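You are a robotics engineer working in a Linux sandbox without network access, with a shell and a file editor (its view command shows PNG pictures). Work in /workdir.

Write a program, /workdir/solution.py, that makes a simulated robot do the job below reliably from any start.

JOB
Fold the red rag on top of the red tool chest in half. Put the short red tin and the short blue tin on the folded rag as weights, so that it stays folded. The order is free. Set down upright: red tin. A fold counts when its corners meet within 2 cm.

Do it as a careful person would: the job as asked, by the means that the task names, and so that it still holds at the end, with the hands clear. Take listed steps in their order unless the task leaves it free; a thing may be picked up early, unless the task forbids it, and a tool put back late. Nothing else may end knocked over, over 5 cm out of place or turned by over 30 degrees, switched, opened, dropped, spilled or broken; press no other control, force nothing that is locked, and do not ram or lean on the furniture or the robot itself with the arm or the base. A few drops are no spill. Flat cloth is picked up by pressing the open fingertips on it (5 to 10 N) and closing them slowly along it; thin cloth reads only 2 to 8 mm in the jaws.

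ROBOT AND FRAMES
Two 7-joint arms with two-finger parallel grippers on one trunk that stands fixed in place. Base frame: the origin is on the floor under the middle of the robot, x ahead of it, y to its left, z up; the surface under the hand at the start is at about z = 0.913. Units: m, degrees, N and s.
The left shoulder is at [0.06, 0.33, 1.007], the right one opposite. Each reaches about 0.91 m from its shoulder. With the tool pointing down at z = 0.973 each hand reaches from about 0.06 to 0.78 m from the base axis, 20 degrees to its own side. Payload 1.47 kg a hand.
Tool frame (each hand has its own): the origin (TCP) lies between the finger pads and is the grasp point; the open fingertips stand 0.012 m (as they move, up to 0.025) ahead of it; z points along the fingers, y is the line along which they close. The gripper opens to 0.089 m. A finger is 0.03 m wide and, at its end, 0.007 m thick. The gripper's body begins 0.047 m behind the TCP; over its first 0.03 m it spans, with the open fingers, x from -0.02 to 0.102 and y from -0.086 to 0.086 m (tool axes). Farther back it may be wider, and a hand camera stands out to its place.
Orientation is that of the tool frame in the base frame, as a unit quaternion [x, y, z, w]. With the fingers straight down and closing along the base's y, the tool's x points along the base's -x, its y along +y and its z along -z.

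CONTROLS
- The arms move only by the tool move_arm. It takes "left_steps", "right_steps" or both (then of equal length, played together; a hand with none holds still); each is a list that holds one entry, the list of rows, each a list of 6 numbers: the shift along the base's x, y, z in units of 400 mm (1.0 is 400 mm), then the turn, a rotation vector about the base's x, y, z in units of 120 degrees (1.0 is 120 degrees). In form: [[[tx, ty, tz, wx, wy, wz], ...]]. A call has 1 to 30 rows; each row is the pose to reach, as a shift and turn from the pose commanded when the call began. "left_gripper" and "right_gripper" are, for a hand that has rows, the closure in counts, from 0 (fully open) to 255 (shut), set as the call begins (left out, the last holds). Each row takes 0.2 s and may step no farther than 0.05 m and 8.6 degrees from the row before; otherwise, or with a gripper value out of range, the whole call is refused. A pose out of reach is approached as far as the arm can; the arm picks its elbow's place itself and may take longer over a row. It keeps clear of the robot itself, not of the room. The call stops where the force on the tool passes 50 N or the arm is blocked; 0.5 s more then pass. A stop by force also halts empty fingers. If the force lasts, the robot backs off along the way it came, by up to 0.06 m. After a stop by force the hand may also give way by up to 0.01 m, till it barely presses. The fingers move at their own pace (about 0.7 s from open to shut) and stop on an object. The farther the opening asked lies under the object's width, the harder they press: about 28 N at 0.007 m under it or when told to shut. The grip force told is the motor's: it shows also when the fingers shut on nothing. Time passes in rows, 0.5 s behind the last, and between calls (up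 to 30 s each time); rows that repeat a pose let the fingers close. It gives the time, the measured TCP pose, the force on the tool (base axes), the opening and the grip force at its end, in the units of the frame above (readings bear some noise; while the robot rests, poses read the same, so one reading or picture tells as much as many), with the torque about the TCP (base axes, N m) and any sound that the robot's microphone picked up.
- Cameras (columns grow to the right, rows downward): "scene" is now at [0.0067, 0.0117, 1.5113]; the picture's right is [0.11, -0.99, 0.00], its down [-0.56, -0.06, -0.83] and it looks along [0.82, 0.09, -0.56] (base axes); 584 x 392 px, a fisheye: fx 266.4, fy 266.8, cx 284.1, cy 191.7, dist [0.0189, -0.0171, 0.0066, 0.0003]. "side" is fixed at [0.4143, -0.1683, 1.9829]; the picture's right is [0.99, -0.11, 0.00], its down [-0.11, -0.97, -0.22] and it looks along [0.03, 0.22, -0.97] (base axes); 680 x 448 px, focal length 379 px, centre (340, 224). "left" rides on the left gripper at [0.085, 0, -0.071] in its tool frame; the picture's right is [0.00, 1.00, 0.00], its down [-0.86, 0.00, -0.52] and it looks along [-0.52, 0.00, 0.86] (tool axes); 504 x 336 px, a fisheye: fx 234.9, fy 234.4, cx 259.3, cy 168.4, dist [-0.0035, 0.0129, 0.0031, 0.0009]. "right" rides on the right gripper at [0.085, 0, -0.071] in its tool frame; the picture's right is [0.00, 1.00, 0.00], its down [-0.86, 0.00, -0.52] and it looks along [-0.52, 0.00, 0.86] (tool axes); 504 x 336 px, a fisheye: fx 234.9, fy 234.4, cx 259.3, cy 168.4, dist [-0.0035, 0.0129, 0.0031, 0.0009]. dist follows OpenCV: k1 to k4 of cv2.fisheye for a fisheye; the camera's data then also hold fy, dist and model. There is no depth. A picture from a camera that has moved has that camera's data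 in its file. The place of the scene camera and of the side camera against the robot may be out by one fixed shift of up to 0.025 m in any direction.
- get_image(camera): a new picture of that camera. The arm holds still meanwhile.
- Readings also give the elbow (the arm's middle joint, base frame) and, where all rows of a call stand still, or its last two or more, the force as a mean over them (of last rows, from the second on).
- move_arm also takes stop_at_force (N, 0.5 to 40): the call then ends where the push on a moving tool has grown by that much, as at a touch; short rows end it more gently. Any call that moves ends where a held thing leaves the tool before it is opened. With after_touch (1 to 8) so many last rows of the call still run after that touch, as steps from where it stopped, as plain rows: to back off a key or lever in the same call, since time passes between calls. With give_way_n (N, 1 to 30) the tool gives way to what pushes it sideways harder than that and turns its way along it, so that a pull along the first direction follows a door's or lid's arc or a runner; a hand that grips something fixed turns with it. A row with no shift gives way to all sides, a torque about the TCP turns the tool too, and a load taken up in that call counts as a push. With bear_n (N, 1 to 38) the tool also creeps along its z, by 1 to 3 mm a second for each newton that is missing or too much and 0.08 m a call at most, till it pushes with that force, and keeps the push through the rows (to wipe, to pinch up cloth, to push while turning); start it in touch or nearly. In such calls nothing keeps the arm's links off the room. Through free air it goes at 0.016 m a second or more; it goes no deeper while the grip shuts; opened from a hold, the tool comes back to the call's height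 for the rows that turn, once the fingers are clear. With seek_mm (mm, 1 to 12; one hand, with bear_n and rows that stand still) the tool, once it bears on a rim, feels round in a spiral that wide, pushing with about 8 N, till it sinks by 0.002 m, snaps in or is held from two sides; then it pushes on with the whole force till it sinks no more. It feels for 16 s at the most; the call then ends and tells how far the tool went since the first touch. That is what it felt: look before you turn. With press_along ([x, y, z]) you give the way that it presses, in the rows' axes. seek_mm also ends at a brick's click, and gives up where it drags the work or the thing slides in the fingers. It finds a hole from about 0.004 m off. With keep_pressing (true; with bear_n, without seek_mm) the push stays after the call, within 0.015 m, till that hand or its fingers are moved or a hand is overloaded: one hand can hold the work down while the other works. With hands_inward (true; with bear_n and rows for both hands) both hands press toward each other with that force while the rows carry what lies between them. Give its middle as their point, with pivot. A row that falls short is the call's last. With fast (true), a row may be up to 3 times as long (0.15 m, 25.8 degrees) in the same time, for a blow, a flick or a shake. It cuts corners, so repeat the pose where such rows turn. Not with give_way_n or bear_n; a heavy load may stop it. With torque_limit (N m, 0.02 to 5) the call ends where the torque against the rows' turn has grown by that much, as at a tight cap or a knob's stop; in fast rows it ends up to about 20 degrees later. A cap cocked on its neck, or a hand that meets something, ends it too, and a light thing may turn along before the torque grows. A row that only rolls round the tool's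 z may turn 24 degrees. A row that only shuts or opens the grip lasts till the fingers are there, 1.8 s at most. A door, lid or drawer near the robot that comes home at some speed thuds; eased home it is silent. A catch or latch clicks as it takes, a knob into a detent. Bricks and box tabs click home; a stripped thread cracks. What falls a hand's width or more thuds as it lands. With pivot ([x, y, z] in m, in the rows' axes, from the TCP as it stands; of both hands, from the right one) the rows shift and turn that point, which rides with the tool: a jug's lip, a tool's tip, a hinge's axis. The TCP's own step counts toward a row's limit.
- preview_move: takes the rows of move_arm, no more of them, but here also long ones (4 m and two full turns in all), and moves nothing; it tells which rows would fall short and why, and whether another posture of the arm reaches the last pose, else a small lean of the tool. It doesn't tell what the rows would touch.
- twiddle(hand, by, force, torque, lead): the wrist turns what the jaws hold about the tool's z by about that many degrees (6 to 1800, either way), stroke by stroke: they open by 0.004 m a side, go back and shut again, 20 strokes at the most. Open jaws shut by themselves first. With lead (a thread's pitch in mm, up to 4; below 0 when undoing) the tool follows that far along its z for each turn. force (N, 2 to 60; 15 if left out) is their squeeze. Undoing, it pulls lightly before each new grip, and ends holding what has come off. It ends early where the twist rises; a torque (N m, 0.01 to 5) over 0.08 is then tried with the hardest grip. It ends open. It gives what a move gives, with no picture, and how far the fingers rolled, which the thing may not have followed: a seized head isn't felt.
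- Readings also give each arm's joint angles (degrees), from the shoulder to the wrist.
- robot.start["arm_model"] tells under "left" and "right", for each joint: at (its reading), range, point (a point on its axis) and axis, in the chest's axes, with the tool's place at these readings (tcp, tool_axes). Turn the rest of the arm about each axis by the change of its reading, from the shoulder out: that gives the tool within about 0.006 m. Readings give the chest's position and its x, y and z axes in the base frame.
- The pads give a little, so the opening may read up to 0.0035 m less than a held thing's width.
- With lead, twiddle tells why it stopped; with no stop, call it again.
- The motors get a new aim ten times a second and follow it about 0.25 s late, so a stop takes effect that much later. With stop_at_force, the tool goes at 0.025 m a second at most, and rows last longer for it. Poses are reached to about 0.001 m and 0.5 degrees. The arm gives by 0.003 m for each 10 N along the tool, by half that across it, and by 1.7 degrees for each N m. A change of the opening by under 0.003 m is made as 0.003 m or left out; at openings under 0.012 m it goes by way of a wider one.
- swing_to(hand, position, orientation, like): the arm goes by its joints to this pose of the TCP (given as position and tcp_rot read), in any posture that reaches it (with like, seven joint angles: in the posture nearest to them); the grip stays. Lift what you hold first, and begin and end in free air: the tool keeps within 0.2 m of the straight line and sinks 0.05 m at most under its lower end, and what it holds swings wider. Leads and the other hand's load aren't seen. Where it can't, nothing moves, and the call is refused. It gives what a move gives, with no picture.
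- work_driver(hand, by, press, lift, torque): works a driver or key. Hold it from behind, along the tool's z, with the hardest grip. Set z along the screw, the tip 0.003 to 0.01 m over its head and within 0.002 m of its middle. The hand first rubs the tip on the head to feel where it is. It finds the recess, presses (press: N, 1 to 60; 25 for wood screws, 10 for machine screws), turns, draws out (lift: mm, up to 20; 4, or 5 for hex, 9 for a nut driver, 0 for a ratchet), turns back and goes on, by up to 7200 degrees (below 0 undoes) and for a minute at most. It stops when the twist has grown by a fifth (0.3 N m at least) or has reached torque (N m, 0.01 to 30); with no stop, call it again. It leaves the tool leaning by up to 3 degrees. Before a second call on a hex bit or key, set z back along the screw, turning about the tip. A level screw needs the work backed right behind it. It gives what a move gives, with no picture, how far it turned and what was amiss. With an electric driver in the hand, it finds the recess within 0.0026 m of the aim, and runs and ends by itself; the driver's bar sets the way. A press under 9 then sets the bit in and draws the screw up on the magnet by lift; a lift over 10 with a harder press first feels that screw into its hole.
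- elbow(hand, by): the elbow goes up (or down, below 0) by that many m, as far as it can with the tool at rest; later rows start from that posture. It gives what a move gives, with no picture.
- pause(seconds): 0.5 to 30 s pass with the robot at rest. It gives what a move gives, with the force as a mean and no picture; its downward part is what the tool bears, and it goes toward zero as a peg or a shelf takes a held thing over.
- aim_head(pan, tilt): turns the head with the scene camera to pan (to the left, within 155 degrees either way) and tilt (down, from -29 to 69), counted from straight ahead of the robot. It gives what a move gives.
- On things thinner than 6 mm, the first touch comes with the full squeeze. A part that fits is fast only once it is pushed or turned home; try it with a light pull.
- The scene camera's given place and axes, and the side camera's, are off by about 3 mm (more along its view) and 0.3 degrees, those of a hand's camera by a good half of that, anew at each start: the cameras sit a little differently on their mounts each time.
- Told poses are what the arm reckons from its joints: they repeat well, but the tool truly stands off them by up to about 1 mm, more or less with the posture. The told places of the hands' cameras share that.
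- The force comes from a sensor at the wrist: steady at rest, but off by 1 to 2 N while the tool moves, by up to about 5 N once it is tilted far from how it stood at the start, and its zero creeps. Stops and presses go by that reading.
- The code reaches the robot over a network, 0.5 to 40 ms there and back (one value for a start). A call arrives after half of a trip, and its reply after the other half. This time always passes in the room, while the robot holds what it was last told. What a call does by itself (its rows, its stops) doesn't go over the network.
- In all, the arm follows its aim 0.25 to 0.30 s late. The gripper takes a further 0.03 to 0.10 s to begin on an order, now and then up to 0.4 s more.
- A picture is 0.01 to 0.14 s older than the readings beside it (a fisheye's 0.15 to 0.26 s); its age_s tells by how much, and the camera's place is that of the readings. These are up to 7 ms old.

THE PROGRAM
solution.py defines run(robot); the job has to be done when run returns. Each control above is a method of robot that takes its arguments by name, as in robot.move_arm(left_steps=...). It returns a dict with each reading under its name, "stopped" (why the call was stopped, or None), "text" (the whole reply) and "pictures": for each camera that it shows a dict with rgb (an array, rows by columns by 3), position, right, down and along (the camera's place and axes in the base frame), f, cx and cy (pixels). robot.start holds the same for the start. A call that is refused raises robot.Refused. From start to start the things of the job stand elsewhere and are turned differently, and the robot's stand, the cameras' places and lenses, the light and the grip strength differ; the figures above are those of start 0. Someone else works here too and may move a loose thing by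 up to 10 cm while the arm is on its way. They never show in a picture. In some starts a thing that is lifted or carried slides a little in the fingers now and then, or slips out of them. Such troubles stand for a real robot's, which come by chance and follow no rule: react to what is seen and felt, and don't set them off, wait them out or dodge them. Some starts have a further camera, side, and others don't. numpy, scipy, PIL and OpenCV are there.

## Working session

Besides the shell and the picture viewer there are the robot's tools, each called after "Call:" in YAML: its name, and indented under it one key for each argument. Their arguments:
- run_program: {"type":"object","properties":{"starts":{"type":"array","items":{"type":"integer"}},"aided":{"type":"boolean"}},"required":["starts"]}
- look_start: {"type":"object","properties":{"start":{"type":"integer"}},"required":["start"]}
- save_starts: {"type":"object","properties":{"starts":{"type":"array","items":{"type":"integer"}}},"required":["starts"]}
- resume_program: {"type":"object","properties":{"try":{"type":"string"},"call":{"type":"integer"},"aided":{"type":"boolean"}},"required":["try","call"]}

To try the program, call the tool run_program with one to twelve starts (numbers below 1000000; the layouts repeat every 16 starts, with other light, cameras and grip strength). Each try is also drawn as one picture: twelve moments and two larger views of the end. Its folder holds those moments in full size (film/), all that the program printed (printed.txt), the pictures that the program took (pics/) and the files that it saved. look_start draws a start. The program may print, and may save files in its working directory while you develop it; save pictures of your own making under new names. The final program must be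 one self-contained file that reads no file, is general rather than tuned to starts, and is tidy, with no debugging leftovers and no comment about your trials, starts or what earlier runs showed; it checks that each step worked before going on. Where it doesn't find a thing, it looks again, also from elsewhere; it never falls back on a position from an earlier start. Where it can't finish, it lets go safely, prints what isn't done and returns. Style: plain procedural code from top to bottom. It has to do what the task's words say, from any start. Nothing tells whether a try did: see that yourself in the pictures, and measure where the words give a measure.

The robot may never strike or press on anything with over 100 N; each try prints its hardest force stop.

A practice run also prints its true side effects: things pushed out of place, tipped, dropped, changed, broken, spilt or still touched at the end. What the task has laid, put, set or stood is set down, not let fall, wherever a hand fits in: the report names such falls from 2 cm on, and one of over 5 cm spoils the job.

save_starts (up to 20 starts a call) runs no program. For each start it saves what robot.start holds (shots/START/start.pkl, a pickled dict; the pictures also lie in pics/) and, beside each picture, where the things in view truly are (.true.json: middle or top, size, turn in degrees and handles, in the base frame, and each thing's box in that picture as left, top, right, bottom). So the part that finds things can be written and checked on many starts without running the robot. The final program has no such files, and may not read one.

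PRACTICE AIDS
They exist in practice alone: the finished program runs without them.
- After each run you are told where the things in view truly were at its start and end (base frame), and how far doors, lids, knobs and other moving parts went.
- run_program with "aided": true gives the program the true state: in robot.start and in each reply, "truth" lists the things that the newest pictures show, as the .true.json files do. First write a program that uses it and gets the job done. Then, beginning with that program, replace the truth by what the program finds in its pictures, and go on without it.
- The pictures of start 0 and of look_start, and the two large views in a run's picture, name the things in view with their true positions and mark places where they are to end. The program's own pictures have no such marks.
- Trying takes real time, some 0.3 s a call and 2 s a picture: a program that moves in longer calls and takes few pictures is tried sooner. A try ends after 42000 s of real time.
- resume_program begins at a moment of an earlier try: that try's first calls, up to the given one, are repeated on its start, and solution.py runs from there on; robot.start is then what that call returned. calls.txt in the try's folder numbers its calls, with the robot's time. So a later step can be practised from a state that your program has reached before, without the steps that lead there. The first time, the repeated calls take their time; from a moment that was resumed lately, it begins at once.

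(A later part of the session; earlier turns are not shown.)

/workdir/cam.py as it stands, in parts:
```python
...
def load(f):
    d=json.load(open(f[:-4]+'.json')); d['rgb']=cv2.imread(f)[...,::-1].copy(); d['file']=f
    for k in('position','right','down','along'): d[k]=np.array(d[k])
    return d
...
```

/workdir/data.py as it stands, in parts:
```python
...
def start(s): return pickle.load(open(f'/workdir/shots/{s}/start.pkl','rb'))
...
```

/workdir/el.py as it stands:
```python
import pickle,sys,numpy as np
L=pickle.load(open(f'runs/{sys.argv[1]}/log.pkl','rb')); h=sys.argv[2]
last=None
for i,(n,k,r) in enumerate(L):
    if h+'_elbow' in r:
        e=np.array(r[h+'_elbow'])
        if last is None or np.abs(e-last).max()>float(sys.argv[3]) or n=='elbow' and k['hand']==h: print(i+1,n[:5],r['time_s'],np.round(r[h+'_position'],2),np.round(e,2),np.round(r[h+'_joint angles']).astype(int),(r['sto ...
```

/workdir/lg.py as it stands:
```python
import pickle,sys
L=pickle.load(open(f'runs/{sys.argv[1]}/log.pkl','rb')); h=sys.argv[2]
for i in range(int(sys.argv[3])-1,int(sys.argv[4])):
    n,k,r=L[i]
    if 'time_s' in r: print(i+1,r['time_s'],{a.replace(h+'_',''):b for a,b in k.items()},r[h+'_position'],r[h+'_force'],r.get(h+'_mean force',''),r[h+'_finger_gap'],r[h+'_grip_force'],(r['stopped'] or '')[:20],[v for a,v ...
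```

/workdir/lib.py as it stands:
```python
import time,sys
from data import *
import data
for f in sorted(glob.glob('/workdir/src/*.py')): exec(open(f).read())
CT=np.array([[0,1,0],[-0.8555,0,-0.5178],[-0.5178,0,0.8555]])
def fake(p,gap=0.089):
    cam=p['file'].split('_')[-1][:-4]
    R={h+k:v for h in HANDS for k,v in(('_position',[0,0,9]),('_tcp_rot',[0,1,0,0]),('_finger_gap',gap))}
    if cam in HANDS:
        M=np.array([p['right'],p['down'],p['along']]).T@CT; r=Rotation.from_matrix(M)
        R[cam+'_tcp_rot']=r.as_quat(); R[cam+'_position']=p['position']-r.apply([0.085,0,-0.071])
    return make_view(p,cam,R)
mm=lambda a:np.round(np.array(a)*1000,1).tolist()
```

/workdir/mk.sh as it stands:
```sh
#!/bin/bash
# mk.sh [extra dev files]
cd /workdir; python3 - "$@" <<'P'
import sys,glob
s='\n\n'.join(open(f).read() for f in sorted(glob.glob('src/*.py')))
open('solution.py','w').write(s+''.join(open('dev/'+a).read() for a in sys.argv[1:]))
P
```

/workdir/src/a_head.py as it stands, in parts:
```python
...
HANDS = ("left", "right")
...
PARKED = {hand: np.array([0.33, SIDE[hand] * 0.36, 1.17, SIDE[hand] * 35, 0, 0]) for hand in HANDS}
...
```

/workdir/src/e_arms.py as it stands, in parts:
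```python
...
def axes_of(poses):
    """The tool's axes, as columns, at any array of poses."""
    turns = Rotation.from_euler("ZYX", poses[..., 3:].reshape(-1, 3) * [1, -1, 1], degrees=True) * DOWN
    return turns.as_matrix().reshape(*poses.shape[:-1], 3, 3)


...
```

```bash
cd /workdir && cat > tt.py <<'P'
import pickle,sys,numpy as np
L=pickle.load(open(f'runs/{sys.argv[1]}/log.pkl','rb')); last={}
for i,(n,k,r) in enumerate(L):
    for t in (r.get('truth') or []) if n=='get_image' else []:
        if 'tin' in t['name']:
            v=t['centre']+[t.get('tilt'),t.get('yaw')]
            if last.get(t['name'])!=v: print(i+1,t['name'],v); last[t['name']]=v
P
python3 tt.py 021_start291; python3 lg.py 021_start291 left 202 212 | cut -c1-150; python3 el.py 021_start259 left 0.1 | sed -n '/^1[5-7][0-9] /p';  python3 el.py 021_start227 right 0.1 | sed -n '/^1[6-8][0-9] /p'; python3 - <<'P'
import pickle
s=pickle.load(open('/workdir/shots/0/start.pkl','rb'))
m=s['arm_model']['left']; print(m.keys() if isinstance(m,dict) else type(m)); print([j['range'] for j in m['joints']] if 'joints' in m else m)
P
```

```text
1 paste tin [0.677, 0.201, 0.948, 90, 113.0]
1 tips tin [0.69, 0.131, 0.938, 0, 175.0]
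1 wax tin [0.613, 0.33, 0.943, 0, 180.0]
65 tips tin [0.687, 0.131, 0.938, 0, -177.0]
96 tips tin [0.62, -0.127, 0.94, 0, -179.0]
126 paste tin [0.67, 0.202, 0.948, 90, 112.0]
163 paste tin [0.529, 0.214, 0.947, 90, 13.0]
216 paste tin [0.594, -0.053, 0.95, 0, -19.0]
202 427.3 {'gripper': 0} [0.4338, 0.272, 1.1014] [-0.4, 0.0, -1.4]  0.0885 0.1  []
203 432.5 {'gripper': 0} [0.534, 0.1876, 1.0349] [-2.8, -2.7, 0.1]  0.0885 0.1  []
204 434.2 {'hand': 'left', 'by': 0.3} [0.5338, 0.1879, 1.0355] [-2.9, -2.7, 0.2]  0.0885 0.1  []
206 438.5 {'stop_at_force': 5} [0.534, 0.1863, 0.9504] [-2.9, -2.7, 0.2]  0.0885 0.1  []
207 440.2 {'gripper': 95} [0.534, 0.1862, 0.9504] [-2.9, -2.7, 0.1] [-2.85, -2.66, 0.21] 0.0675 28.1  []
208 444.0 {} [0.5576, 0.093, 1.0065] [-1.1, -1.2, -1.6]  0.0675 27.2  []
209 447.5 {} [0.588, -0.0254, 1.0225] [0.5, 0.7, -2.9]  0.0675 27.5  []
210 452.0 {'stop_at_force': 4} [0.5881, -0.0254, 0.9777] [0.6, 0.3, -1.9]  0.0675 27.7 stopped in row 20 (l []
211 453.6 {'gripper': 0} [0.5876, -0.0258, 0.9771] [0.5, 0.4, -0.8] [0.54, 0.45, -1.07] 0.0888 0.1  []
212 456.1 {} [0.5881, -0.0259, 1.0637] [0.7, 0.4, -1.0]  0.0888 0.1  []
150 move_ 313.8 [0.33 0.36 1.17] [-0.06  0.41  1.27] [  28  -39  -19  114  -12  103 -135] 
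152 move_ 319.4 [0.46 0.29 1.1 ] [0.09 0.33 1.3 ] [ 6 -4  1 97 -2 99 -8] 
162 move_ 351.1 [0.49 0.14 1.08] [0.22 0.28 1.25] [  25   25  -28   74 -137  -86   84] 
175 move_ 372.7 [0.34 0.34 1.16] [0.08 0.31 1.3 ] [ 137    8 -145   92 -175  -95   24] 
164 move_ 349.8 [0.48 0.22 1.04] [-0.01 -0.05  1.07] [-66 -77  89  79  21  56  67] 
165 elbow 351.9 [0.48 0.22 1.04] [ 0.11 -0.12  1.21] [-100  -37  164   75  -59   72  105] 
170 move_ 366.6 [ 0.6  -0.02  1.02] [ 0.21 -0.22  1.24] [-138  -30  148   75   41   82   83] 
185 move_ 398.9 [ 0.41 -0.02  1.1 ] [ 0.1 -0.3  1.3] [ -99    2  142   96   -1   86 -154] 
dict_keys(['at', 'range', 'point', 'axis', 'slides', 'tcp', 'tool_axes'])
{'at': [69.64, -32.48, -25.78, 97.93, -14.53, 111.36, -137.9], 'range': [[-175.0, 175.0], [-116.0, 118.0], [-175.0, 175.0], [-3.0, 181.0], [-175.0, 175.0], [-95.0, 178.0], [-175.0, 175.0]], 'point': [[0.06, 0.33, 0.0], [0.06, 0.33, 0.0], [0.0053, 0.4775, 0.2472], [0.0405, 0.4481, 0.2726], [0.2702, 0.2667, 0.4666], [0.2702, 0.2667, 0.4666], [0.3265, 0.2159, 0.3695]], 'axis': [[0.0, 0.0, -1.0], [0.9375, 0.3479, 0.0], [0.1868, -0.5035, -0.8436], [0.7165, 0.6573, -0.2336], [-0.6914, 0.6249, -0.3625], [0.6704, 0.742, 0.0003], [0.0011, -0.0015, 1.0]], 'slides': [False, False, False, False, False, False, False], 'tcp': [0.3263, 0.2161, 0.2197], 'tool_axes': [[-1.0, 0.0, 0.0011], [0.0, 1.0, 0.0015], [-0.0011, 0.0015, -1.0]]}
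```

```bash
cd /workdir && python3 - <<'P'
import pickle
for r,i in (('021_start227',174),('021_start227',179),('021_start259',175)):
    L=pickle.load(open(f'runs/{r}/log.pkl','rb')); print([(k,v) for k,v in L[i-1][2].items() if 'reach' in k], L[i-1][2]['right_joint angles'])
P
cat > dev/e8.py <<'P'

def _run(robot):
    for hand in HANDS:
        try:
            r=robot.swing_to(hand=hand,position=PARKED[hand][:3].tolist(),orientation=Rotation.from_matrix(axes_of(PARKED[hand])).as_quat().tolist(),like=[0,-35,0,114,0,101,-150])
            print(r['stopped'],[ (k,v) for k,v in r.items() if 'left_' not in k and 'right_' not in k and 'chest' not in k and k not in('text','truth')], r[hand+'_elbow'], r[hand+'_joint angles'], r[hand+'_position'])
        except robot.Refused as e: print('refused',e)
P
./mk.sh dbg.py e8.py
```

```text
[('right hand out of reach, approached as far as the arm can', 'row 10 (row 10: joint 3 at its end (1 is at the shoulder); short by 0.002 m and 3.0 degrees)')] [-150.0, -51.2, 158.2, 23.6, 32.2, 120.8, 44.8]
[('right hand out of reach, approached as far as the arm can', 'row 3 (row 3: joint 3 at its end (1 is at the shoulder); short by 0.002 m and 3.0 degrees)')] [-149.5, -52.9, 159.3, 19.5, 29.1, 123.9, 35.4]
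[('left hand out of reach, approached as far as the arm can', 'row 9 (row 9: joint 5, 6 at its end (1 is at the shoulder); short by 0.013 m and 2.0 degrees)')] [5.5, -34.9, -6.2, 114.5, -3.4, 100.6, -146.5]
```

Call:
resume_program:
  try: "021_start259"
  call: 175

```text
start 259: the program ran to its end; ended at 374 s after 2 calls; force stops 0; side effects: none; picture: runs/022_start259/film.png
truly, at the start (base frame, m): shop rag middle [0.519, -0.101, 0.914], its own corners [[0.615, 0.099, 0.914], [0.33, -0.002, 0.914], [0.426, -0.291, 0.914], [0.711, -0.19, 0.914]], 100% lying open; mechanic's chest top top [0.52, 0.05, 0.913], turned -90.0 degrees; paste tin middle [0.677, 0.201, 0.948], turned 113.0 degrees; tips tin middle [0.69, 0.131, 0.938], turned 175.0 degrees; tee hex key middle [0.71, -0.075, 1.398], turned -90.0 degrees; tee hex key middle [0.71, -0.24, 1.395], turned -90.0 degrees; wax tin middle [0.613, 0.33, 0.943], turned 180.0 degrees; mechanic chest wrenches drawer middle [0.446, 0.05, 0.836], slid to 0.0 (shut 0.0, open 0.344); tee hex key middle [0.71, 0.09, 1.401], turned -90.0 degrees; tee hex key middle [0.71, 0.255, 1.404], turned -90.0 degrees
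truly, at the end (base frame, m): shop rag middle [0.601, -0.073, 0.915], its own corners [[0.621, 0.099, 0.914], [0.623, 0.096, 0.923], [0.71, -0.191, 0.924], [0.71, -0.19, 0.914]], 53% lying open; mechanic's chest top top [0.52, 0.05, 0.913], turned -90.0 degrees; paste tin middle [0.589, -0.03, 0.95], turned -19.0 degrees; tips tin middle [0.62, -0.119, 0.94], turned 177.0 degrees; wax tin middle [0.613, 0.33, 0.943], turned 180.0 degrees; tip five drawer middle [0.629, -0.67, 1.085], slid to 0.0 (shut 0.0, open 0.144); mechanic chest wrenches drawer middle [0.446, 0.05, 0.836], slid to 0.0 (shut 0.0, open 0.344)
truly, parts that move: mechanic chest wrenches drawer slides from 0 (shut) to 344 (open) mm: 0 at the start, 0 to 0 on the way, 0 at the end; mechanic chest sockets drawer slides from 0 (shut) to 344 (open) mm: 0 at the start, 0 to 0 on the way, 0 at the end; mechanic chest drills drawer slides from 0 (shut) to 344 (open) mm: 0 at the start, 0 to 0 on the way, 0 at the end; tip twelve drawer slides from 0 (shut) to 144 (open) mm: 0 at the start, 0 to 0 on the way, 0 at the end; tip twenty drawer slides from 0 (shut) to 144 (open) mm: 0 at the start, 0 to 0 on the way, 0 at the end; tip five drawer slides from 0 (shut) to 144 (open) mm: 0 at the start, 0 to 0 on the way, 0 at the end; shroud five drawer slides from 0 (shut) to 144 (open) mm: 0 at the start, 0 to 0 on the way, 0 at the end; mechanic chest files drawer slides from 0 (shut) to 344 (open) mm: 0 at the start, 0 to 0 on the way, 0 at the end
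refused it found no way there; nothing moved
None [('stopped', None), ('time_s', 373.6), ('head pan, tilt', [14.4, 32.2]), ('pictures', {})] [-0.0671, -0.3349, 1.2759] [0.5, -35.3, -4.1, 114.4, -2.2, 100.9, -148.5] [0.3304, -0.3598, 1.1699]
```

```bash
cd /workdir && cat mk.sh && wc -l src/*.py && cat src/a_head.py src/e_arms.py src/f_look.py
```

```text
#!/bin/bash
# mk.sh [extra dev files]
cd /workdir; python3 - "$@" <<'P'
import sys,glob
s='\n\n'.join(open(f).read() for f in sorted(glob.glob('src/*.py')))
open('solution.py','w').write(s+''.join(open('dev/'+a).read() for a in sys.argv[1:]))
P
   57 src/a_head.py
   97 src/b_pictures.py
   84 src/c_rag.py
  134 src/d_tins.py
  152 src/e_arms.py
   60 src/f_look.py
   81 src/g_fold.py
  125 src/h_carry.py
   75 src/i_run.py
  865 total
"""Fold the red rag on the red tool chest in half and weigh it down with the red and the blue tin."""
from types import SimpleNamespace

import cv2
import numpy as np
from scipy import ndimage
from scipy.spatial.transform import Rotation

X, Y, Z = np.eye(3)
HANDS = ("left", "right")
SIDE = {"left": 1, "right": -1}
SHOULDER = {hand: np.array([0.06, SIDE[hand] * 0.33, 1.007]) for hand in HANDS}
PARKED = {hand: np.array([0.33, SIDE[hand] * 0.36, 1.17, SIDE[hand] * 35, 0, 0]) for hand in HANDS}
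DOWN = Rotation.from_quat([0, 1, 0, 0])
OPEN = 0.089
WRIST = 0.247                           # from the TCP back to the wrist's axis

TOP_Z = 0.913                           # height of the chest's top
TOP_HALF = np.array([0.222, 0.352])     # half depth and half width of its red border
TIN_SIZE = {"red": (0.034, 0.070), "blue": (0.029, 0.050), "grey": (0.024, 0.060)}   # radius, height
RED_LABEL = ((-0.41, 0.41, 110, 0.0), (-0.37, -0.17, 62, 0.3),       # field and lines of print: from, to (in
             (-0.14, 0.19, 50, 0.85), (0.21, 0.34, 38, 0.55))        # tin heights), half angle, paleness
CLOTH = 0.002                           # thickness of the rag
WEIGHTS = ("red", "blue")
WALL = 0.03                             # room between the chest's back edge and the wall
WALL_TOOLS = (0.36, 0.04)               # tools on the wall hang down to this height over the top, and this far in
PINCH = 0.033                           # opening that sets one finger on the rag's edge and one beside it
INSET = 0.007                           # the fingers pinch this far in from the rag's side: its corner is well held
FLAP = 0.013                            # a released corner springs this far beyond the fingertips
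HOVER = 0.085                           # the hand waits this far above a grip
CARRY = 0.044                           # carrying height: a tin that slips gets free and is not dragged along
STEPS = 16                              # moves and retries before giving up


class Setback(Exception):
    """A step did not work; the job goes on from a fresh look."""


def unit(v):
    return v / (np.linalg.norm(v, axis=-1, keepdims=True) + 1e-12)


def heading(degrees):
    a = np.radians(degrees)
    return np.stack([np.cos(a), np.sin(a), np.zeros_like(a)], -1)


def bearing(v):
    return np.degrees(np.arctan2(v[..., 1], v[..., 0]))


def flat_distance(a, b):
    return np.linalg.norm((a - b)[..., :2], axis=-1)


def grid(*ranges):
    return np.stack(np.meshgrid(*ranges, indexing="ij"), -1).reshape(-1, len(ranges))
# ---------------------------------------------------------------- moving the arms
# A pose is (x, y, z, yaw, lean, roll). At zero angles the fingers point down and the camera is on the robot's side;
# lean tips the fingers toward the yaw's heading and roll to its left. Yaw is not wrapped: it follows the wrist.

def axes_of(poses):
    """The tool's axes, as columns, at any array of poses."""
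    turns = Rotation.from_euler("ZYX", poses[..., 3:].reshape(-1, 3) * [1, -1, 1], degrees=True) * DOWN
    return turns.as_matrix().reshape(*poses.shape[:-1], 3, 3)


def pointing_at(point, distance, yaw, lean=0, roll=0):
    """The pose that has a point this far ahead of its TCP."""
    pose = np.array([*point, yaw, lean, roll], float)
    return shifted(pose, -distance * axes_of(pose)[:, 2])


def shifted(poses, shifts):
    return poses + np.concatenate([shifts, np.zeros_like(shifts)], -1)


def wrist_yaw(hand, point, twist):
    """The yaw of a hand at a point when its wrist is this far, 0 to 360 degrees, from its first stop."""
    return bearing(point - SHOULDER[hand]) + SIDE[hand] * twist


def nearest_turn(yaw, reference):
    return yaw + 360 * np.round((reference - yaw) / 360)


def pose_of(job, hand):
    position = np.array(job.now[hand + "_position"])
    yaw, pitch, roll = (Rotation.from_quat(job.now[hand + "_tcp_rot"]) * DOWN.inv()).as_euler("ZYX", degrees=True)
    yaw = nearest_turn(yaw, wrist_yaw(hand, position, job.now[hand + "_joint angles"][6] + 180))
    return np.array([*position, yaw, -pitch, roll])


def steps_to(job, hand, poses):
    """Poses as the rows of a call."""
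    here = pose_of(job, hand)
    turns = Rotation.from_matrix(axes_of(poses) @ axes_of(here).T).as_rotvec(degrees=True)
    for k in range(1, len(turns)):
        if np.linalg.norm(turns[k] - turns[k - 1]) > 180:
            turns[k] -= 360 * unit(turns[k])
    return {hand + "_steps": [np.hstack([(poses[:, :3] - here[:3]) / 0.4, turns / 120]).tolist()]}


def play(job, rows, gap=None, **options):
    """Run rows of poses for one or both hands; returns why they were stopped, or None."""
    count = len(next(iter(rows.values())))
    for part in np.array_split(np.arange(count), -(-count // 30)):
        for hand in rows:
            options.update(steps_to(job, hand, rows[hand][part]))
            if gap is not None:
                options[hand + "_gripper"] = int(round(255 * (1 - gap / OPEN)))
        reply = job.robot.move_arm(**options)
        job.now.update(reply)
        stopped = reply["stopped"] or next((key for key in reply if "out of reach" in key), None)
        if stopped:
            return stopped
    return None


def glide(job, paths, speed=0.2, **options):
    """Go through waypoints, easing in and out; returns why the move was stopped, or None."""
    tracks = {hand: np.vstack([pose_of(job, hand), path]) for hand, path in paths.items()}
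    legs = np.diff(list(tracks.values()), axis=1)
    rows = np.maximum(np.linalg.norm(legs[..., :3], axis=-1) / (0.2 * speed), np.abs(legs[..., 3:]).sum(-1) / 7.5)
    clock = np.cumsum([0, *rows.max(0) + 1e-6])
    pace = np.array([0.4, 0.8, *np.ones(int(clock[-1])), 0.8, 0.4, 0])
    times = np.cumsum(pace) / pace.sum() * clock[-1]
    return play(job, {hand: np.transpose([np.interp(times, clock, column) for column in track.T])
                      for hand, track in tracks.items()}, **options)


def move(job, paths, speed=0.2, **options):
    """Go through waypoints where nothing should be in the way."""
    stopped = glide(job, paths, speed, **options)
    if stopped:
        raise Setback(f"a move was stopped: {stopped}")


def hold_still(job, hands, rows, **options):
    return play(job, {hand: np.tile(pose_of(job, hand), (rows, 1)) for hand in hands}, **options)


def can_follow(job, hand, path):
    """Whether the arm could go through these waypoints from where it is."""
    track = np.vstack([pose_of(job, hand), path])
    clock = np.cumsum([0, *np.linalg.norm(np.diff(track, axis=0) * [1, 1, 1, 0.003, 0.003, 0.003], axis=1) + 1e-6])
    times = np.union1d(clock, np.linspace(0, clock[-1], 31 - len(path)))[1:]
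    rows = np.transpose([np.interp(times, clock, column) for column in track.T])
    return not any("fall short" in key for key in job.robot.preview_move(**steps_to(job, hand, rows)))


def reach_margin(hand, poses):
    """How much farther the arm could stretch at these poses."""
    ahead = axes_of(poses)[..., 2]
    wrist = poses[..., :3] - WRIST * ahead - SHOULDER[hand]
    return 0.64 - np.hypot((wrist * ahead).sum(-1), np.linalg.norm(np.cross(wrist, ahead), axis=-1) - 0.076)


def hand_points(gap):
    """Points all over the fingers, the gripper's body, its camera and the wrist, in the tool frame."""
    boxes = [(box, 0.016) for box in finger_boxes(gap)] + [
        (((-0.022, 0.022), (-gap / 2 - 0.042, gap / 2 + 0.042), (-0.077, -0.047)), 0.03),
        (((0.068, 0.104), (-0.015, 0.015), (-0.10, -0.062)), 0.04),
        (((-0.06, 0.04), (-0.05, 0.05), (-0.15, -0.08)), 0.05),
        (((-0.034, 0.034), (-0.034, 0.034), (-0.29, -0.15)), 0.036)]
    return np.vstack([grid(*[np.linspace(a, b, int(np.ceil((b - a) / step)) + 1) for a, b in box])
                      for box, step in boxes])


def riding_on(poses, points):
    """Where points of the tool frame are at each pose."""
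    return poses[..., None, :3] + points @ np.swapaxes(axes_of(poses), -1, -2)


def distance_to(tin, points):
    offset = points - tin.centre
    return np.maximum(np.abs(offset @ tin.axis) - tin.height / 2,
                      np.linalg.norm(np.cross(offset, tin.axis), axis=-1) - tin.radius)


def room_at(job, hand, poses, points, but=None):
    """Least room that points of the tool frame have at each pose, or the arm's reach to spare if that is less."""
    points = riding_on(poses, points)
    height, to_back = points[..., 2] - TOP_Z, TOP_HALF[0] - on_top(job.top, points)[..., 0]
    rooms = [height + 0.005, to_back + WALL, np.maximum(WALL_TOOLS[0] - height, to_back - WALL_TOOLS[1])]
    rooms += [distance_to(tin, points) for tin in job.tins.values() if tin.name != but]
    return np.minimum(np.min(rooms, axis=(0, -1)), reach_margin(hand, poses))


def way_to(job, hand, pose):
    """Waypoints to a pose for an empty hand, bowed toward the robot as far as it takes to have room."""
    here, points = pose_of(job, hand), hand_points(OPEN)
    shares = np.linspace(0, 1, 13)[1:, None]
    ways = [shifted(here + shares * (pose - here), -bow * np.sin(np.pi * shares) * X) for bow in (0, 0.04, 0.08, 0.12)]
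    return max(ways, key=lambda way: min(room_at(job, hand, way[:-1], points).min(), 0.02))


def travel(job, ways, gap=OPEN):
    """Take empty hands through free air, then lift any elbow that has sunk sideways toward the furniture."""
    move(job, ways, gap=gap)
    for hand in ways:
        wrist = riding_on(pose_of(job, hand), -WRIST * Z[None])[0]
        sideways = unit(np.cross(Z, wrist - SHOULDER[hand]))
        if abs((job.now[hand + "_elbow"] - SHOULDER[hand]) @ sideways) > 0.11:
            job.now.update(job.robot.elbow(hand=hand, by=0.3))


def park(job):
    travel(job, {hand: way_to(job, hand, PARKED[hand]) for hand in HANDS})
# ---------------------------------------------------------------- looking

def look(job, camera):
    return make_view(job.robot.get_image(camera=camera)["pictures"][camera], camera, job.now)


def locate_chest(job):
    """Find the chest's top with the hands' cameras, failing that from higher up and with the head's."""
    job.top = find_top([look(job, hand) for hand in HANDS])
    for pan in (0, 25, -25):
        if job.top is None:
            move(job, {hand: shifted(PARKED[hand], 0.06 * Z + (0.003 * pan - 0.15 * SIDE[hand]) * Y) for hand in HANDS})
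            job.now.update(job.robot.aim_head(pan=pan, tilt=50))
            job.top = find_top([look(job, hand) for hand in HANDS]) or find_top([look(job, "scene")])
    if job.top is None:
        raise Setback("the red tool chest was not found")


def survey(job):
    """Pass both cameras over the whole top and note the tins and the rag; look from other sides if one is missing."""
    for twist, lean in ((25, 20), (70, 10), (170, -15)):
        views = []
        for back, left in ((-0.11, 0.09), (0.11, 0.09), (0.11, -0.09), (-0.11, -0.09)):
            poses = {}
            for hand in HANDS:
                spot = job.top.centre + back * heading(job.top.yaw) + (left + 0.16 * SIDE[hand]) * heading(job.top.yaw + 90)
                pose = pointing_at(spot, 0.19, wrist_yaw(hand, spot, twist), lean if back > 0 else 0)
                while room_at(job, hand, pose, hand_points(OPEN)) < 0.015 and pose[0] > 0.3:
                    pose = shifted(pose, -0.01 * X)
                poses[hand] = pose
            travel(job, poses)
            views += [look(job, hand) for hand in HANDS]
        job.tins = find_tins(views, job.top)
        for view in views:
            blank_out(view, job.tins.values())
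        job.rag = find_rag(views, job.top)
        unseen = [f"the {name} tin" for name in WEIGHTS if name not in job.tins] + ["the rag"] * (job.rag is None)
        park(job)
        if not unseen:
            return
    raise Setback(" and ".join(unseen) + " could not be found")


def find_lid_end(job, tin):
    """Look at the red tin's label from all round until its print tells which end is the lid."""
    hand = min(HANDS, key=lambda hand: flat_distance(SHOULDER[hand], tin.centre))
    evidence = 0
    for yaw in wrist_yaw(hand, tin.centre, np.arange(20, 350, 45)):
        for lean in (35, 25, 15):
            way = way_to(job, hand, pointing_at(tin.centre, 0.10, yaw, lean))
            if room_at(job, hand, way, hand_points(OPEN)).min() > 0.01 and can_follow(job, hand, way):
                travel(job, {hand: way})
                view = look(job, hand)
                evidence += lid_evidence(view, refit_tin([view], tin))
                break
        if abs(evidence) > 0.07:
            break
    if evidence < -0.008:
        tin.axis = -tin.axis
    park(job)
```

```bash
cd /workdir && cat src/g_fold.py src/i_run.py
```

```text
# ---------------------------------------------------------------- folding

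def plan_fold(rag):
    """For each hand, the near corner that it takes, the far corner that it goes to and the way to the other hand."""
    corners = np.roll(rag.corners, -np.argmin((rag.corners + np.roll(rag.corners, -1, 0))[:, 0]), 0)
    onward = unit(corners[2] + corners[3] - corners[0] - corners[1])
    fold = SimpleNamespace(near=dict(zip(HANDS, corners[[0, 1]])), far=dict(zip(HANDS, corners[[3, 2]])), lean=20,
                           onward=onward, inward={hand: SIDE[hand] * np.cross(onward, Z) for hand in HANDS})
    while fold.lean < 35 and min(reach_margin(*item).min() for item in stroking_poses(fold).items()) < 0.01:
        fold.lean += 5
    return fold


def fold_poses(fold, shares, shifts=0 * Z):
    """Both hands' poses at these shares of the way: over a ridge that keeps the cloth slack, leaning ever more."""
    poses = {}
    for hand in HANDS:
        start, end = fold.near[hand] + 0.0065 * fold.onward, fold.far[hand] - FLAP * fold.onward + 0.02 * Z
        tips = [start + s * (end - start) + min(0.25 * s, 0.3 * (1 - s), 0.11) * Z for s in shares]
        poses[hand] = shifted(np.array([
            pointing_at(tip + INSET * fold.inward[hand], tip_reach(0.01), bearing(fold.onward) + 90 * SIDE[hand],
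                        roll=-fold.lean * SIDE[hand] * s) for tip, s in zip(tips, shares)]), shifts)
    return poses


def stroking_poses(fold):
    """The way on and down by which the opened hands' rear fingers lay the released corners over."""
    return fold_poses(fold, [1], np.array([0.026 * fold.onward, 0.032 * fold.onward - 0.005 * Z]))


def hinders_fold(job, tin):
    fold = plan_fold(job.rag)
    poses = np.vstack([*fold_poses(fold, np.linspace(0, 1, 21)).values(), *stroking_poses(fold).values()])
    room = distance_to(tin, riding_on(poses, hand_points(PINCH))).min()
    return room < 0.006 or inside_rag(job.rag, tin.centre) > -tin.radius - 0.005


def measure_corners(job, fold, corners, onto_rag, tolerance=0.03):
    """Bring a pair of corners up to date with the hands' cameras; returns how many were about where expected."""
    found = 0
    for hand in HANDS:
        view = look(job, hand)
        blank_out(view, job.tins.values())
        corner = sharpen_corner(view, corners[hand], [onto_rag, fold.inward[hand]])
        if corner is not None and flat_distance(corner, corners[hand]) < tolerance:
            corners[hand] = corner
            found += 1
    return found


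def fold_rag(job):
    """Pinch up the two near corners, lay them on the two far ones and press them flat."""
    fold = plan_fold(job.rag)

    def pinched():
        return min(job.now[hand + "_finger_gap"] for hand in HANDS) > 0.0008

    travel(job, fold_poses(fold, [0], 0.09 * Z))
    if measure_corners(job, fold, fold.near, fold.onward) < 2:
        raise Setback("the rag is no longer where it was")
    move(job, fold_poses(fold, [0], 0.005 * Z), gap=PINCH, stop_at_force=8)
    hold_still(job, HANDS, 8, bear_n=7)
    hold_still(job, HANDS, 8, bear_n=7, gap=0)
    if not pinched():
        move(job, fold_poses(fold, [0], 0.005 * Z))
        raise Setback("a corner of the rag was missed")

    # The lower layer creeps over the mat, so its corners are measured again shortly before the end.
    shares = np.linspace(0.05, 0.8, 16)
    stopped = glide(job, fold_poses(fold, shares), 0.06)
    if stopped or not pinched() or not measure_corners(job, fold, fold.far, -fold.onward):
        reached = flat_distance(fold_poses(fold, shares)["left"], pose_of(job, "left")).argmin()
        move(job, fold_poses(fold, shares[reached::-1]), 0.06)
        raise Setback("the rag slipped while it was folded and has been laid back")
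    move(job, fold_poses(fold, [0.9, 1]), 0.06)
    hold_still(job, HANDS, 3, gap=0.022)
    glide(job, stroking_poses(fold), 0.025, stop_at_force=8)
    hold_still(job, HANDS, 8, bear_n=6, press_along=[0, 0, -1])
    move(job, fold_poses(fold, [1], np.array([0.032 * fold.onward + 0.02 * Z, 0.08 * Z])), 0.04)
    pressed = {hand: fold.far[hand] + 0.008 * fold.onward for hand in HANDS}
    job.fold_is_off = measure_corners(job, fold, pressed, -fold.onward, tolerance=0.02) < 2
# ---------------------------------------------------------------- the job

def is_folded(rag):
    sides = np.sort(flat_distance(rag.corners, np.roll(rag.corners, 1, 0)))
    return sides[1] < 0.6 * sides[2]


def is_spread(rag):
    sides = flat_distance(rag.corners, np.roll(rag.corners, 1, 0))
    return sides.min() > 0.85 * sides.max()


def is_weight(job, tin):
    """Whether a tin was set down, not let slip, and stands upright with its whole foot on the rag."""
    return tin.name not in job.unsettled and tin.axis[2] > 0.9 and inside_rag(job.rag, tin.centre) > tin.radius


def move_a_tin(job, tins, onto_rag):
    """Make the best transfer there is: onto the rag, else upright onto the bare top, else lying for a new grip."""
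    stages = [lambda tin: [placed(tin, spot, Z) for spot in spots_on_rag(job, tin)],
              lambda tin: [placed(tin, spot, Z) for spot in free_spots(job, tin)],
              lambda tin: [placed(tin, spot, heading(yaw)) for spot in free_spots(job, tin) for yaw in (210, 130)]]
    for goals in stages[0 if onto_rag else 1:]:
        plans = [plan for plan in (plan_transfer(job, tin, goals(tin)) for tin in tins) if plan]
        if plans:
            return transfer(job, max(plans, key=lambda plan: plan.merit))
    raise Setback("there is no safe way to move the " + " or the ".join(tin.name for tin in tins) + " tin")


def let_go(job):
    """Lower what a hand still holds until it rests, open the fingers and lift the hands clear."""
    for hand in HANDS:
        pose, gap = pose_of(job, hand), job.now[hand + "_finger_gap"]
        if job.now[hand + "_grip_force"] > 5 and gap > 0.0008:
            glide(job, {hand: shifted(pose, (TOP_Z + 0.032 - pose[2]) * Z)}, 0.02, stop_at_force=4)
        hold_still(job, [hand], 4, gap=min(OPEN, gap + 0.03))
    for hand in HANDS:
        pose = pose_of(job, hand)
        glide(job, {hand: shifted(pose, max(0, TOP_Z + 0.125 - pose[2]) * Z)}, 0.08)


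def run(robot):
    job = SimpleNamespace(robot=robot, now=dict(robot.start), top=None, rag=None, tins={},
                          unsettled=set(), tried_grips=[], fold_is_off=False)
    undone = ["fold the rag"] + [f"put the {name} tin on the rag" for name in WEIGHTS]
    lid_in_doubt = False
    for steps_left in range(STEPS, -1, -1):
        try:
            if job.top is None:
                locate_chest(job)
            survey(job)
            folded, red = is_folded(job.rag), job.tins["red"]
            lid_in_doubt = lid_in_doubt or red.lying
            if folded and lid_in_doubt:
                find_lid_end(job, red)
                lid_in_doubt = red.axis[2] < 0.9
            loose = [job.tins[name] for name in WEIGHTS if not (folded and is_weight(job, job.tins[name]))]
            undone = ["fold the rag"] * (not folded) + [f"put the {tin.name} tin on the rag" for tin in loose]
            if not undone or not steps_left:
                break
            in_the_way = [tin for tin in loose if hinders_fold(job, tin)]
            if folded:
                move_a_tin(job, loose, onto_rag=True)
            elif not is_spread(job.rag):
                raise Setback("the rag is neither spread out nor folded in half")
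            elif in_the_way:
                move_a_tin(job, in_the_way, onto_rag=False)
            else:
                fold_rag(job)
        except (Setback, robot.Refused) as trouble:
            print("Setback:", trouble)
            let_go(job)
    glide(job, PARKED)
    undone += ["make the rag's corners meet within 2 cm"] * job.fold_is_off
    print("Not done: " + ", ".join(undone) if undone else "Done: the rag is folded and both tins stand on it.")
```

```bash
cd /workdir && cat src/h_carry.py; cat t7.py; cat dev/dbg.py
```

```text
# ---------------------------------------------------------------- moving the tins

def inside_rag(rag, point):
    """How far a point lies inside the rag's outline; below 0 outside of it."""
    return cv2.pointPolygonTest(np.float32(rag.corners[:, :2]), (float(point[0]), float(point[1])), True)


def placed(tin, spot, axis):
    """The tin as it would rest on a spot with its lid this way."""
    lying = abs(axis[2]) < 0.5
    centre = spot + (tin.radius if lying else tin.height / 2) * Z
    return SimpleNamespace(**{**vars(tin), "centre": centre, "axis": axis, "lying": lying})


def spots_on_rag(job, tin):
    """Places on the middle line of the folded rag: on its right half, or on the half that the other weight leaves."""
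    corners = job.rag.corners
    along = unit(max(corners[1:3] - corners[:2] + corners[2:] - corners[[3, 0]], key=np.linalg.norm))
    middle = corners.mean(0) + CLOTH * Z
    taken = [other.centre for other in job.tins.values() if other is not tin and inside_rag(job.rag, other.centre) > 0]
    along *= -np.sign(along @ (taken[0] - middle if taken else Y))
    spots = [middle + offset * along for offset in (0.047, 0.06, 0.09)]
    return [spot for spot in spots if all(flat_distance(spot, centre) > 0.08 for centre in taken)]


def free_spots(job, tin):
    """The roomiest places on the bare top, away from where the tin is now."""
    spots = patch(job.top.centre, job.top.yaw, TOP_HALF, 0.03).reshape(-1, 3)
    rooms = [(TOP_HALF - np.abs(on_top(job.top, spots))).min(1), [-inside_rag(job.rag, spot) for spot in spots],
             2 * flat_distance(spots, tin.centre)]
    rooms += [flat_distance(spots, other.centre) - other.radius for other in job.tins.values() if other is not tin]
    room = np.min(rooms, 0)
    return [spots[k] for k in np.argsort(-room)[:4] if room[k] > 0.055]


def opening_for(tin):
    return min(OPEN, 2 * tin.radius + 0.022)


def grips(job, hand, tin):
    """Poses that hold a tin across its round side, the room each has, and the tin's axis in the tool frame."""
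    if tin.lying:
        yaws = nearest_turn(bearing(tin.axis) + np.array([0, 180]), wrist_yaw(hand, tin.centre, 180))
    else:
        yaws = wrist_yaw(hand, tin.centre, np.arange(15, 346, 10))
    poses = np.array([pointing_at(tin.centre, 0.008, yaw, lean) for yaw in yaws for lean in range(-65, 36, 5)])
    toward_hand = -np.clip(2 * axes_of(poses)[..., 2] @ tin.axis, -1, 1)[:, None] * tin.axis
    poses = shifted(poses, (tin.height / 2 - 0.016) * toward_hand)
    points = hand_points(opening_for(tin))
    room = np.minimum(*[room_at(job, hand, shifted(poses, lift * Z), points, tin.name) for lift in (0, HOVER)])
    return poses[room > 0.004], room[room > 0.004], tin.axis @ axes_of(poses)[room > 0.004]


def low_path(job, hand, tin, pick, place):
    """Waypoints that carry the tin low over the top, round or else over what is in the way."""
    rims = (tin_surface(tin, 2, 16)[0].reshape(-1, 3) - pick[:3]) @ axes_of(pick)
    points = np.vstack([hand_points(2 * tin.radius), rims])
    shares = np.linspace(0, 1, 17)[:, None]
    lifts = np.arange(CARRY, 0.13, 0.015)
    best, least = None, np.inf
    for bow in (0, 0.04, -0.04, 0.08, -0.08, 0.12, -0.12):
        aside = bow * np.sin(np.pi * shares) * unit(np.cross(Z, place[:3] - pick[:3]))
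        level = shifted(pick + shares * (place - pick), aside)
        clear = np.array([room_at(job, hand, shifted(level, lift * Z), points, tin.name) for lift in lifts])
        lift = ndimage.maximum_filter1d(lifts[np.minimum(clear, 0.014).argmax(0)], 3)
        path = shifted(level, lift[:, None] * Z)
        room = room_at(job, hand, path, points, tin.name).min()
        cost = lift.mean() + 0.05 * abs(bow) - 3 * min(room, 0.014)
        if room > 0.003 and cost < least and (np.abs(on_top(job.top, path[:, :3])) < TOP_HALF).all():
            best, least = path, cost
    return best


def plan_transfer(job, tin, goals):
    """The roomiest way for one hand to take a tin to one of the goals, or None."""
    options = []
    for hand in HANDS:
        picks, pick_room, pick_hold = grips(job, hand, tin)
        repeats = np.zeros(len(picks))
        for tried in job.tried_grips:
            repeats += (np.abs(picks - tried) < [0.02, 0.02, 0.02, 25, 12, 1]).all(1)
        for rank, goal in enumerate(goals if len(picks) else []):
            places, place_room, place_hold = grips(job, hand, goal)
            for i, k in np.argwhere(pick_hold @ place_hold.T > 0.999):
                room = min(pick_room[i], 0.02) + min(place_room[k], 0.02)
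                effort = abs(picks[i, 4]) + abs(places[k, 4]) + 0.2 * abs(picks[i, 3] - places[k, 3]) + 30 * rank
                options.append(SimpleNamespace(tin=tin, hand=hand, pick=picks[i], place=places[k],
                                               merit=room - 0.00005 * effort - 0.006 * repeats[i]))
    refused = []
    for plan in sorted(options, key=lambda plan: -plan.merit):
        angles = np.concatenate([plan.pick[3:5], plan.place[3:5]]) * [1, 5, 1, 5]
        if len(refused) < 25 and all(np.abs(angles - other).max() > 22 for other in refused):
            plan.path = low_path(job, plan.hand, tin, plan.pick, plan.place)
            plan.way = way_to(job, plan.hand, shifted(plan.pick, HOVER * Z))
            if plan.path is not None and can_follow(job, plan.hand, [*plan.way, plan.pick, *plan.path[::2], plan.place]):
                return plan
            refused.append(angles)
    return None


def transfer(job, plan):
    """Pick a tin up, carry it and set it down by touch."""
    hand, tin = plan.hand, plan.tin

    def check_grip():
        if abs(job.now[hand + "_finger_gap"] - 2 * tin.radius) > 0.006:
            raise Setback(f"the {tin.name} tin is not in the fingers")

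    job.tried_grips.append(plan.pick)
    travel(job, {hand: plan.way}, opening_for(tin))
    seen = refit_tin([look(job, hand)], tin)
    if seen.score < 0.24 or flat_distance(seen.centre, tin.centre) > 0.016:
        raise Setback(f"the {tin.name} tin is no longer where it was")
    move(job, {hand: shifted(plan.pick, seen.centre - tin.centre)}, stop_at_force=5)
    job.unsettled.add(tin.name)
    hold_still(job, [hand], 5, gap=2 * tin.radius - 0.012)
    check_grip()
    move(job, {hand: plan.path}, 0.05 if tin.lying else 0.1)
    check_grip()
    if not glide(job, {hand: shifted(plan.place, -0.012 * Z)}, 0.015, stop_at_force=4):
        raise Setback(f"the {tin.name} tin did not touch down")
    check_grip()
    job.unsettled.remove(tin.name)
    hold_still(job, [hand], 4, gap=opening_for(tin))
    move(job, {hand: shifted(plan.place, HOVER * Z)}, 0.08)
exec(open("lib.py").read())
can_follow=lambda *a:True
for s in range(16):
    T=truth(s); job=SimpleNamespace(top=SimpleNamespace(centre=np.array(T["mechanic's chest top"]['top']),yaw=0.),tins={})
    for k,n in(('red','paste tin'),('blue','tips tin'),('grey','wax tin')):
        if n not in T: print('no',n); continue
        ly=T[n]['tilt']>45
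        job.tins[k]=SimpleNamespace(name=k,radius=TIN_SIZE[k][0],height=TIN_SIZE[k][1],lying=ly,centre=np.array(T[n]['centre']),axis=heading(T[n]['yaw']-90) if ly else Z)
    c=np.array(T['shop rag']['own_corners']); c[1]=(c[0]+c[1])/2; c[2]=(c[2]+c[3])/2; job.rag=SimpleNamespace(corners=c)
    out=[];t0=time.time()
    def transfer(job,p):
        out.append(f"{p.tin.name} {p.hand[0]} yaw {p.pick[3]:.0f}>{p.place[3]:.0f} lean {p.pick[4]:.0f}>{p.place[4]:.0f} m{p.merit:.3f} lift {mm(p.path[:,2].max()-p.pick[2])}")
        R=axes_of(p.place)@axes_of(p.pick).T; p.tin.centre=p.place[:3]+R@(p.tin.centre-p.pick[:3]); p.tin.axis=R@p.tin.axis; p.tin.lying=abs(p.tin.axis[2])<.5
    for _ in range(5):
        loose=[job.tins[n] for n in WEIGHTS if n in job.tins and not is_weight(job,job.tins[n])]
        if not loose: break
        try: move_a_tin(job,loose,True)
        except Setback as e: out.append(str(e)); break
    print(s,' | '.join(out),round(time.time()-t0))


# ---- debugging only
import time as _time
_T = {}
def _mm(a): return np.round(np.array(a) * 1000).astype(int).tolist()
def _wrap(name, after=None, before=None):
    f = globals()[name]
    def g(*a, **k):
        if before: before(*a, **k)
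        r = f(*a, **k)
        if after: after(r, *a, **k)
        return r
    globals()[name] = g
_NAMES = {'red': 'paste tin', 'blue': 'tips tin', 'grey': 'wax tin'}
_LOG = []
class _Spy:
    def __init__(s, r): s.r = r; s.start = r.start; s.Refused = r.Refused
    def __getattr__(s, n):
        def f(**k):
            r = getattr(s.r, n)(**k)
            if n == 'get_image':
                for t in r.get('truth') or []: _T[t['name']] = t
            _LOG.append((n, {a: b for a, b in k.items() if 'steps' not in a}, {a: b for a, b in r.items() if a != 'pictures'}))
            return r
        return f
def _note(*a):
    with open('debug.txt', 'a') as f: print(len(_LOG), *a, file=f)
def _fold():
    if 'shop rag' not in _T: return ''
    c = np.array(_T['shop rag']['own_corners']); v = unit((c[0] - c[3]) * [1, 1, 0]); B = np.array([np.cross(v, Z), v, Z])
    return f"fold L{_mm(B @ (c[1] - c[0]))} R{_mm(B @ (c[2] - c[3]))} top {_T['shop rag'].get('top_z')}"
def _sv(r, job):
    _note('survey', *[f"{n}{'~' * t.lying} {t.score:.2f} {_mm(t.centre[:2] - (_T[_NAMES[n]]['centre'][:2] if _NAMES[n] in _T else 0))}" for n, t in job.tins.items()],
          'sides', _mm(flat_distance(job.rag.corners, np.roll(job.rag.corners, 1, 0))), f'{job.rag.area:.4f}', _fold())
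_wrap('survey', _sv)
def _sc(r, view, guess, sides):
    if r is None: return _note('corner None')
    c = np.array(_T['shop rag']['own_corners']) if 'shop rag' in _T else np.array([guess] * 4)
    c = c[[1, 2]] if sides[0][0] > 0 else c[[0, 3]]
    _note('corner err(in,in)', _mm(np.array(sides) @ (r - c[flat_distance(c, r).argmin()])), 'from guess', _mm(np.array(sides) @ (r - guess)))
_wrap('sharpen_corner', _sc)
_wrap('refit_tin', lambda r, views, tin: _note('refit', tin.name, f'{r.score:.2f}', _mm((r.centre - tin.centre)[:2])))
_wrap('lid_evidence', lambda r, view, tin: _note('lid', np.round(tin.axis, 2), f'{r:.3f}'))
_wrap('can_follow', lambda r, job, hand, path: r or _note('preview no', hand, np.round(path[-1], 2).tolist(), _LOG[-1][2]["text"][:60] + _LOG[-1][2]["text"][-150:].replace('\n', ' ')))
_wrap('fold_rag', lambda r, job: _note('folded', job.fold_is_off, _fold()))
_wrap('transfer', before=lambda job, p: _note('transfer', p.tin.name, p.hand, np.round(p.pick[:5], 3).tolist(), np.round(p.place[:5], 3).tolist(), f'merit {p.merit:.3f} lift', _mm(p.path[:, 2].max() - p.pick[2])))
_wrap('play', lambda r, job, rows, **k: r and _note('stop', r[:90], *[(h, job.now[h + '_position'], job.now[h + '_force'], job.now[h + '_finger_gap']) for h in rows]))
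_run = run
def run(robot):
    import pickle
    try: _run(_Spy(robot))
    finally:
        _note('end', _fold()); pickle.dump(_LOG, open('log.pkl', 'wb'))
```

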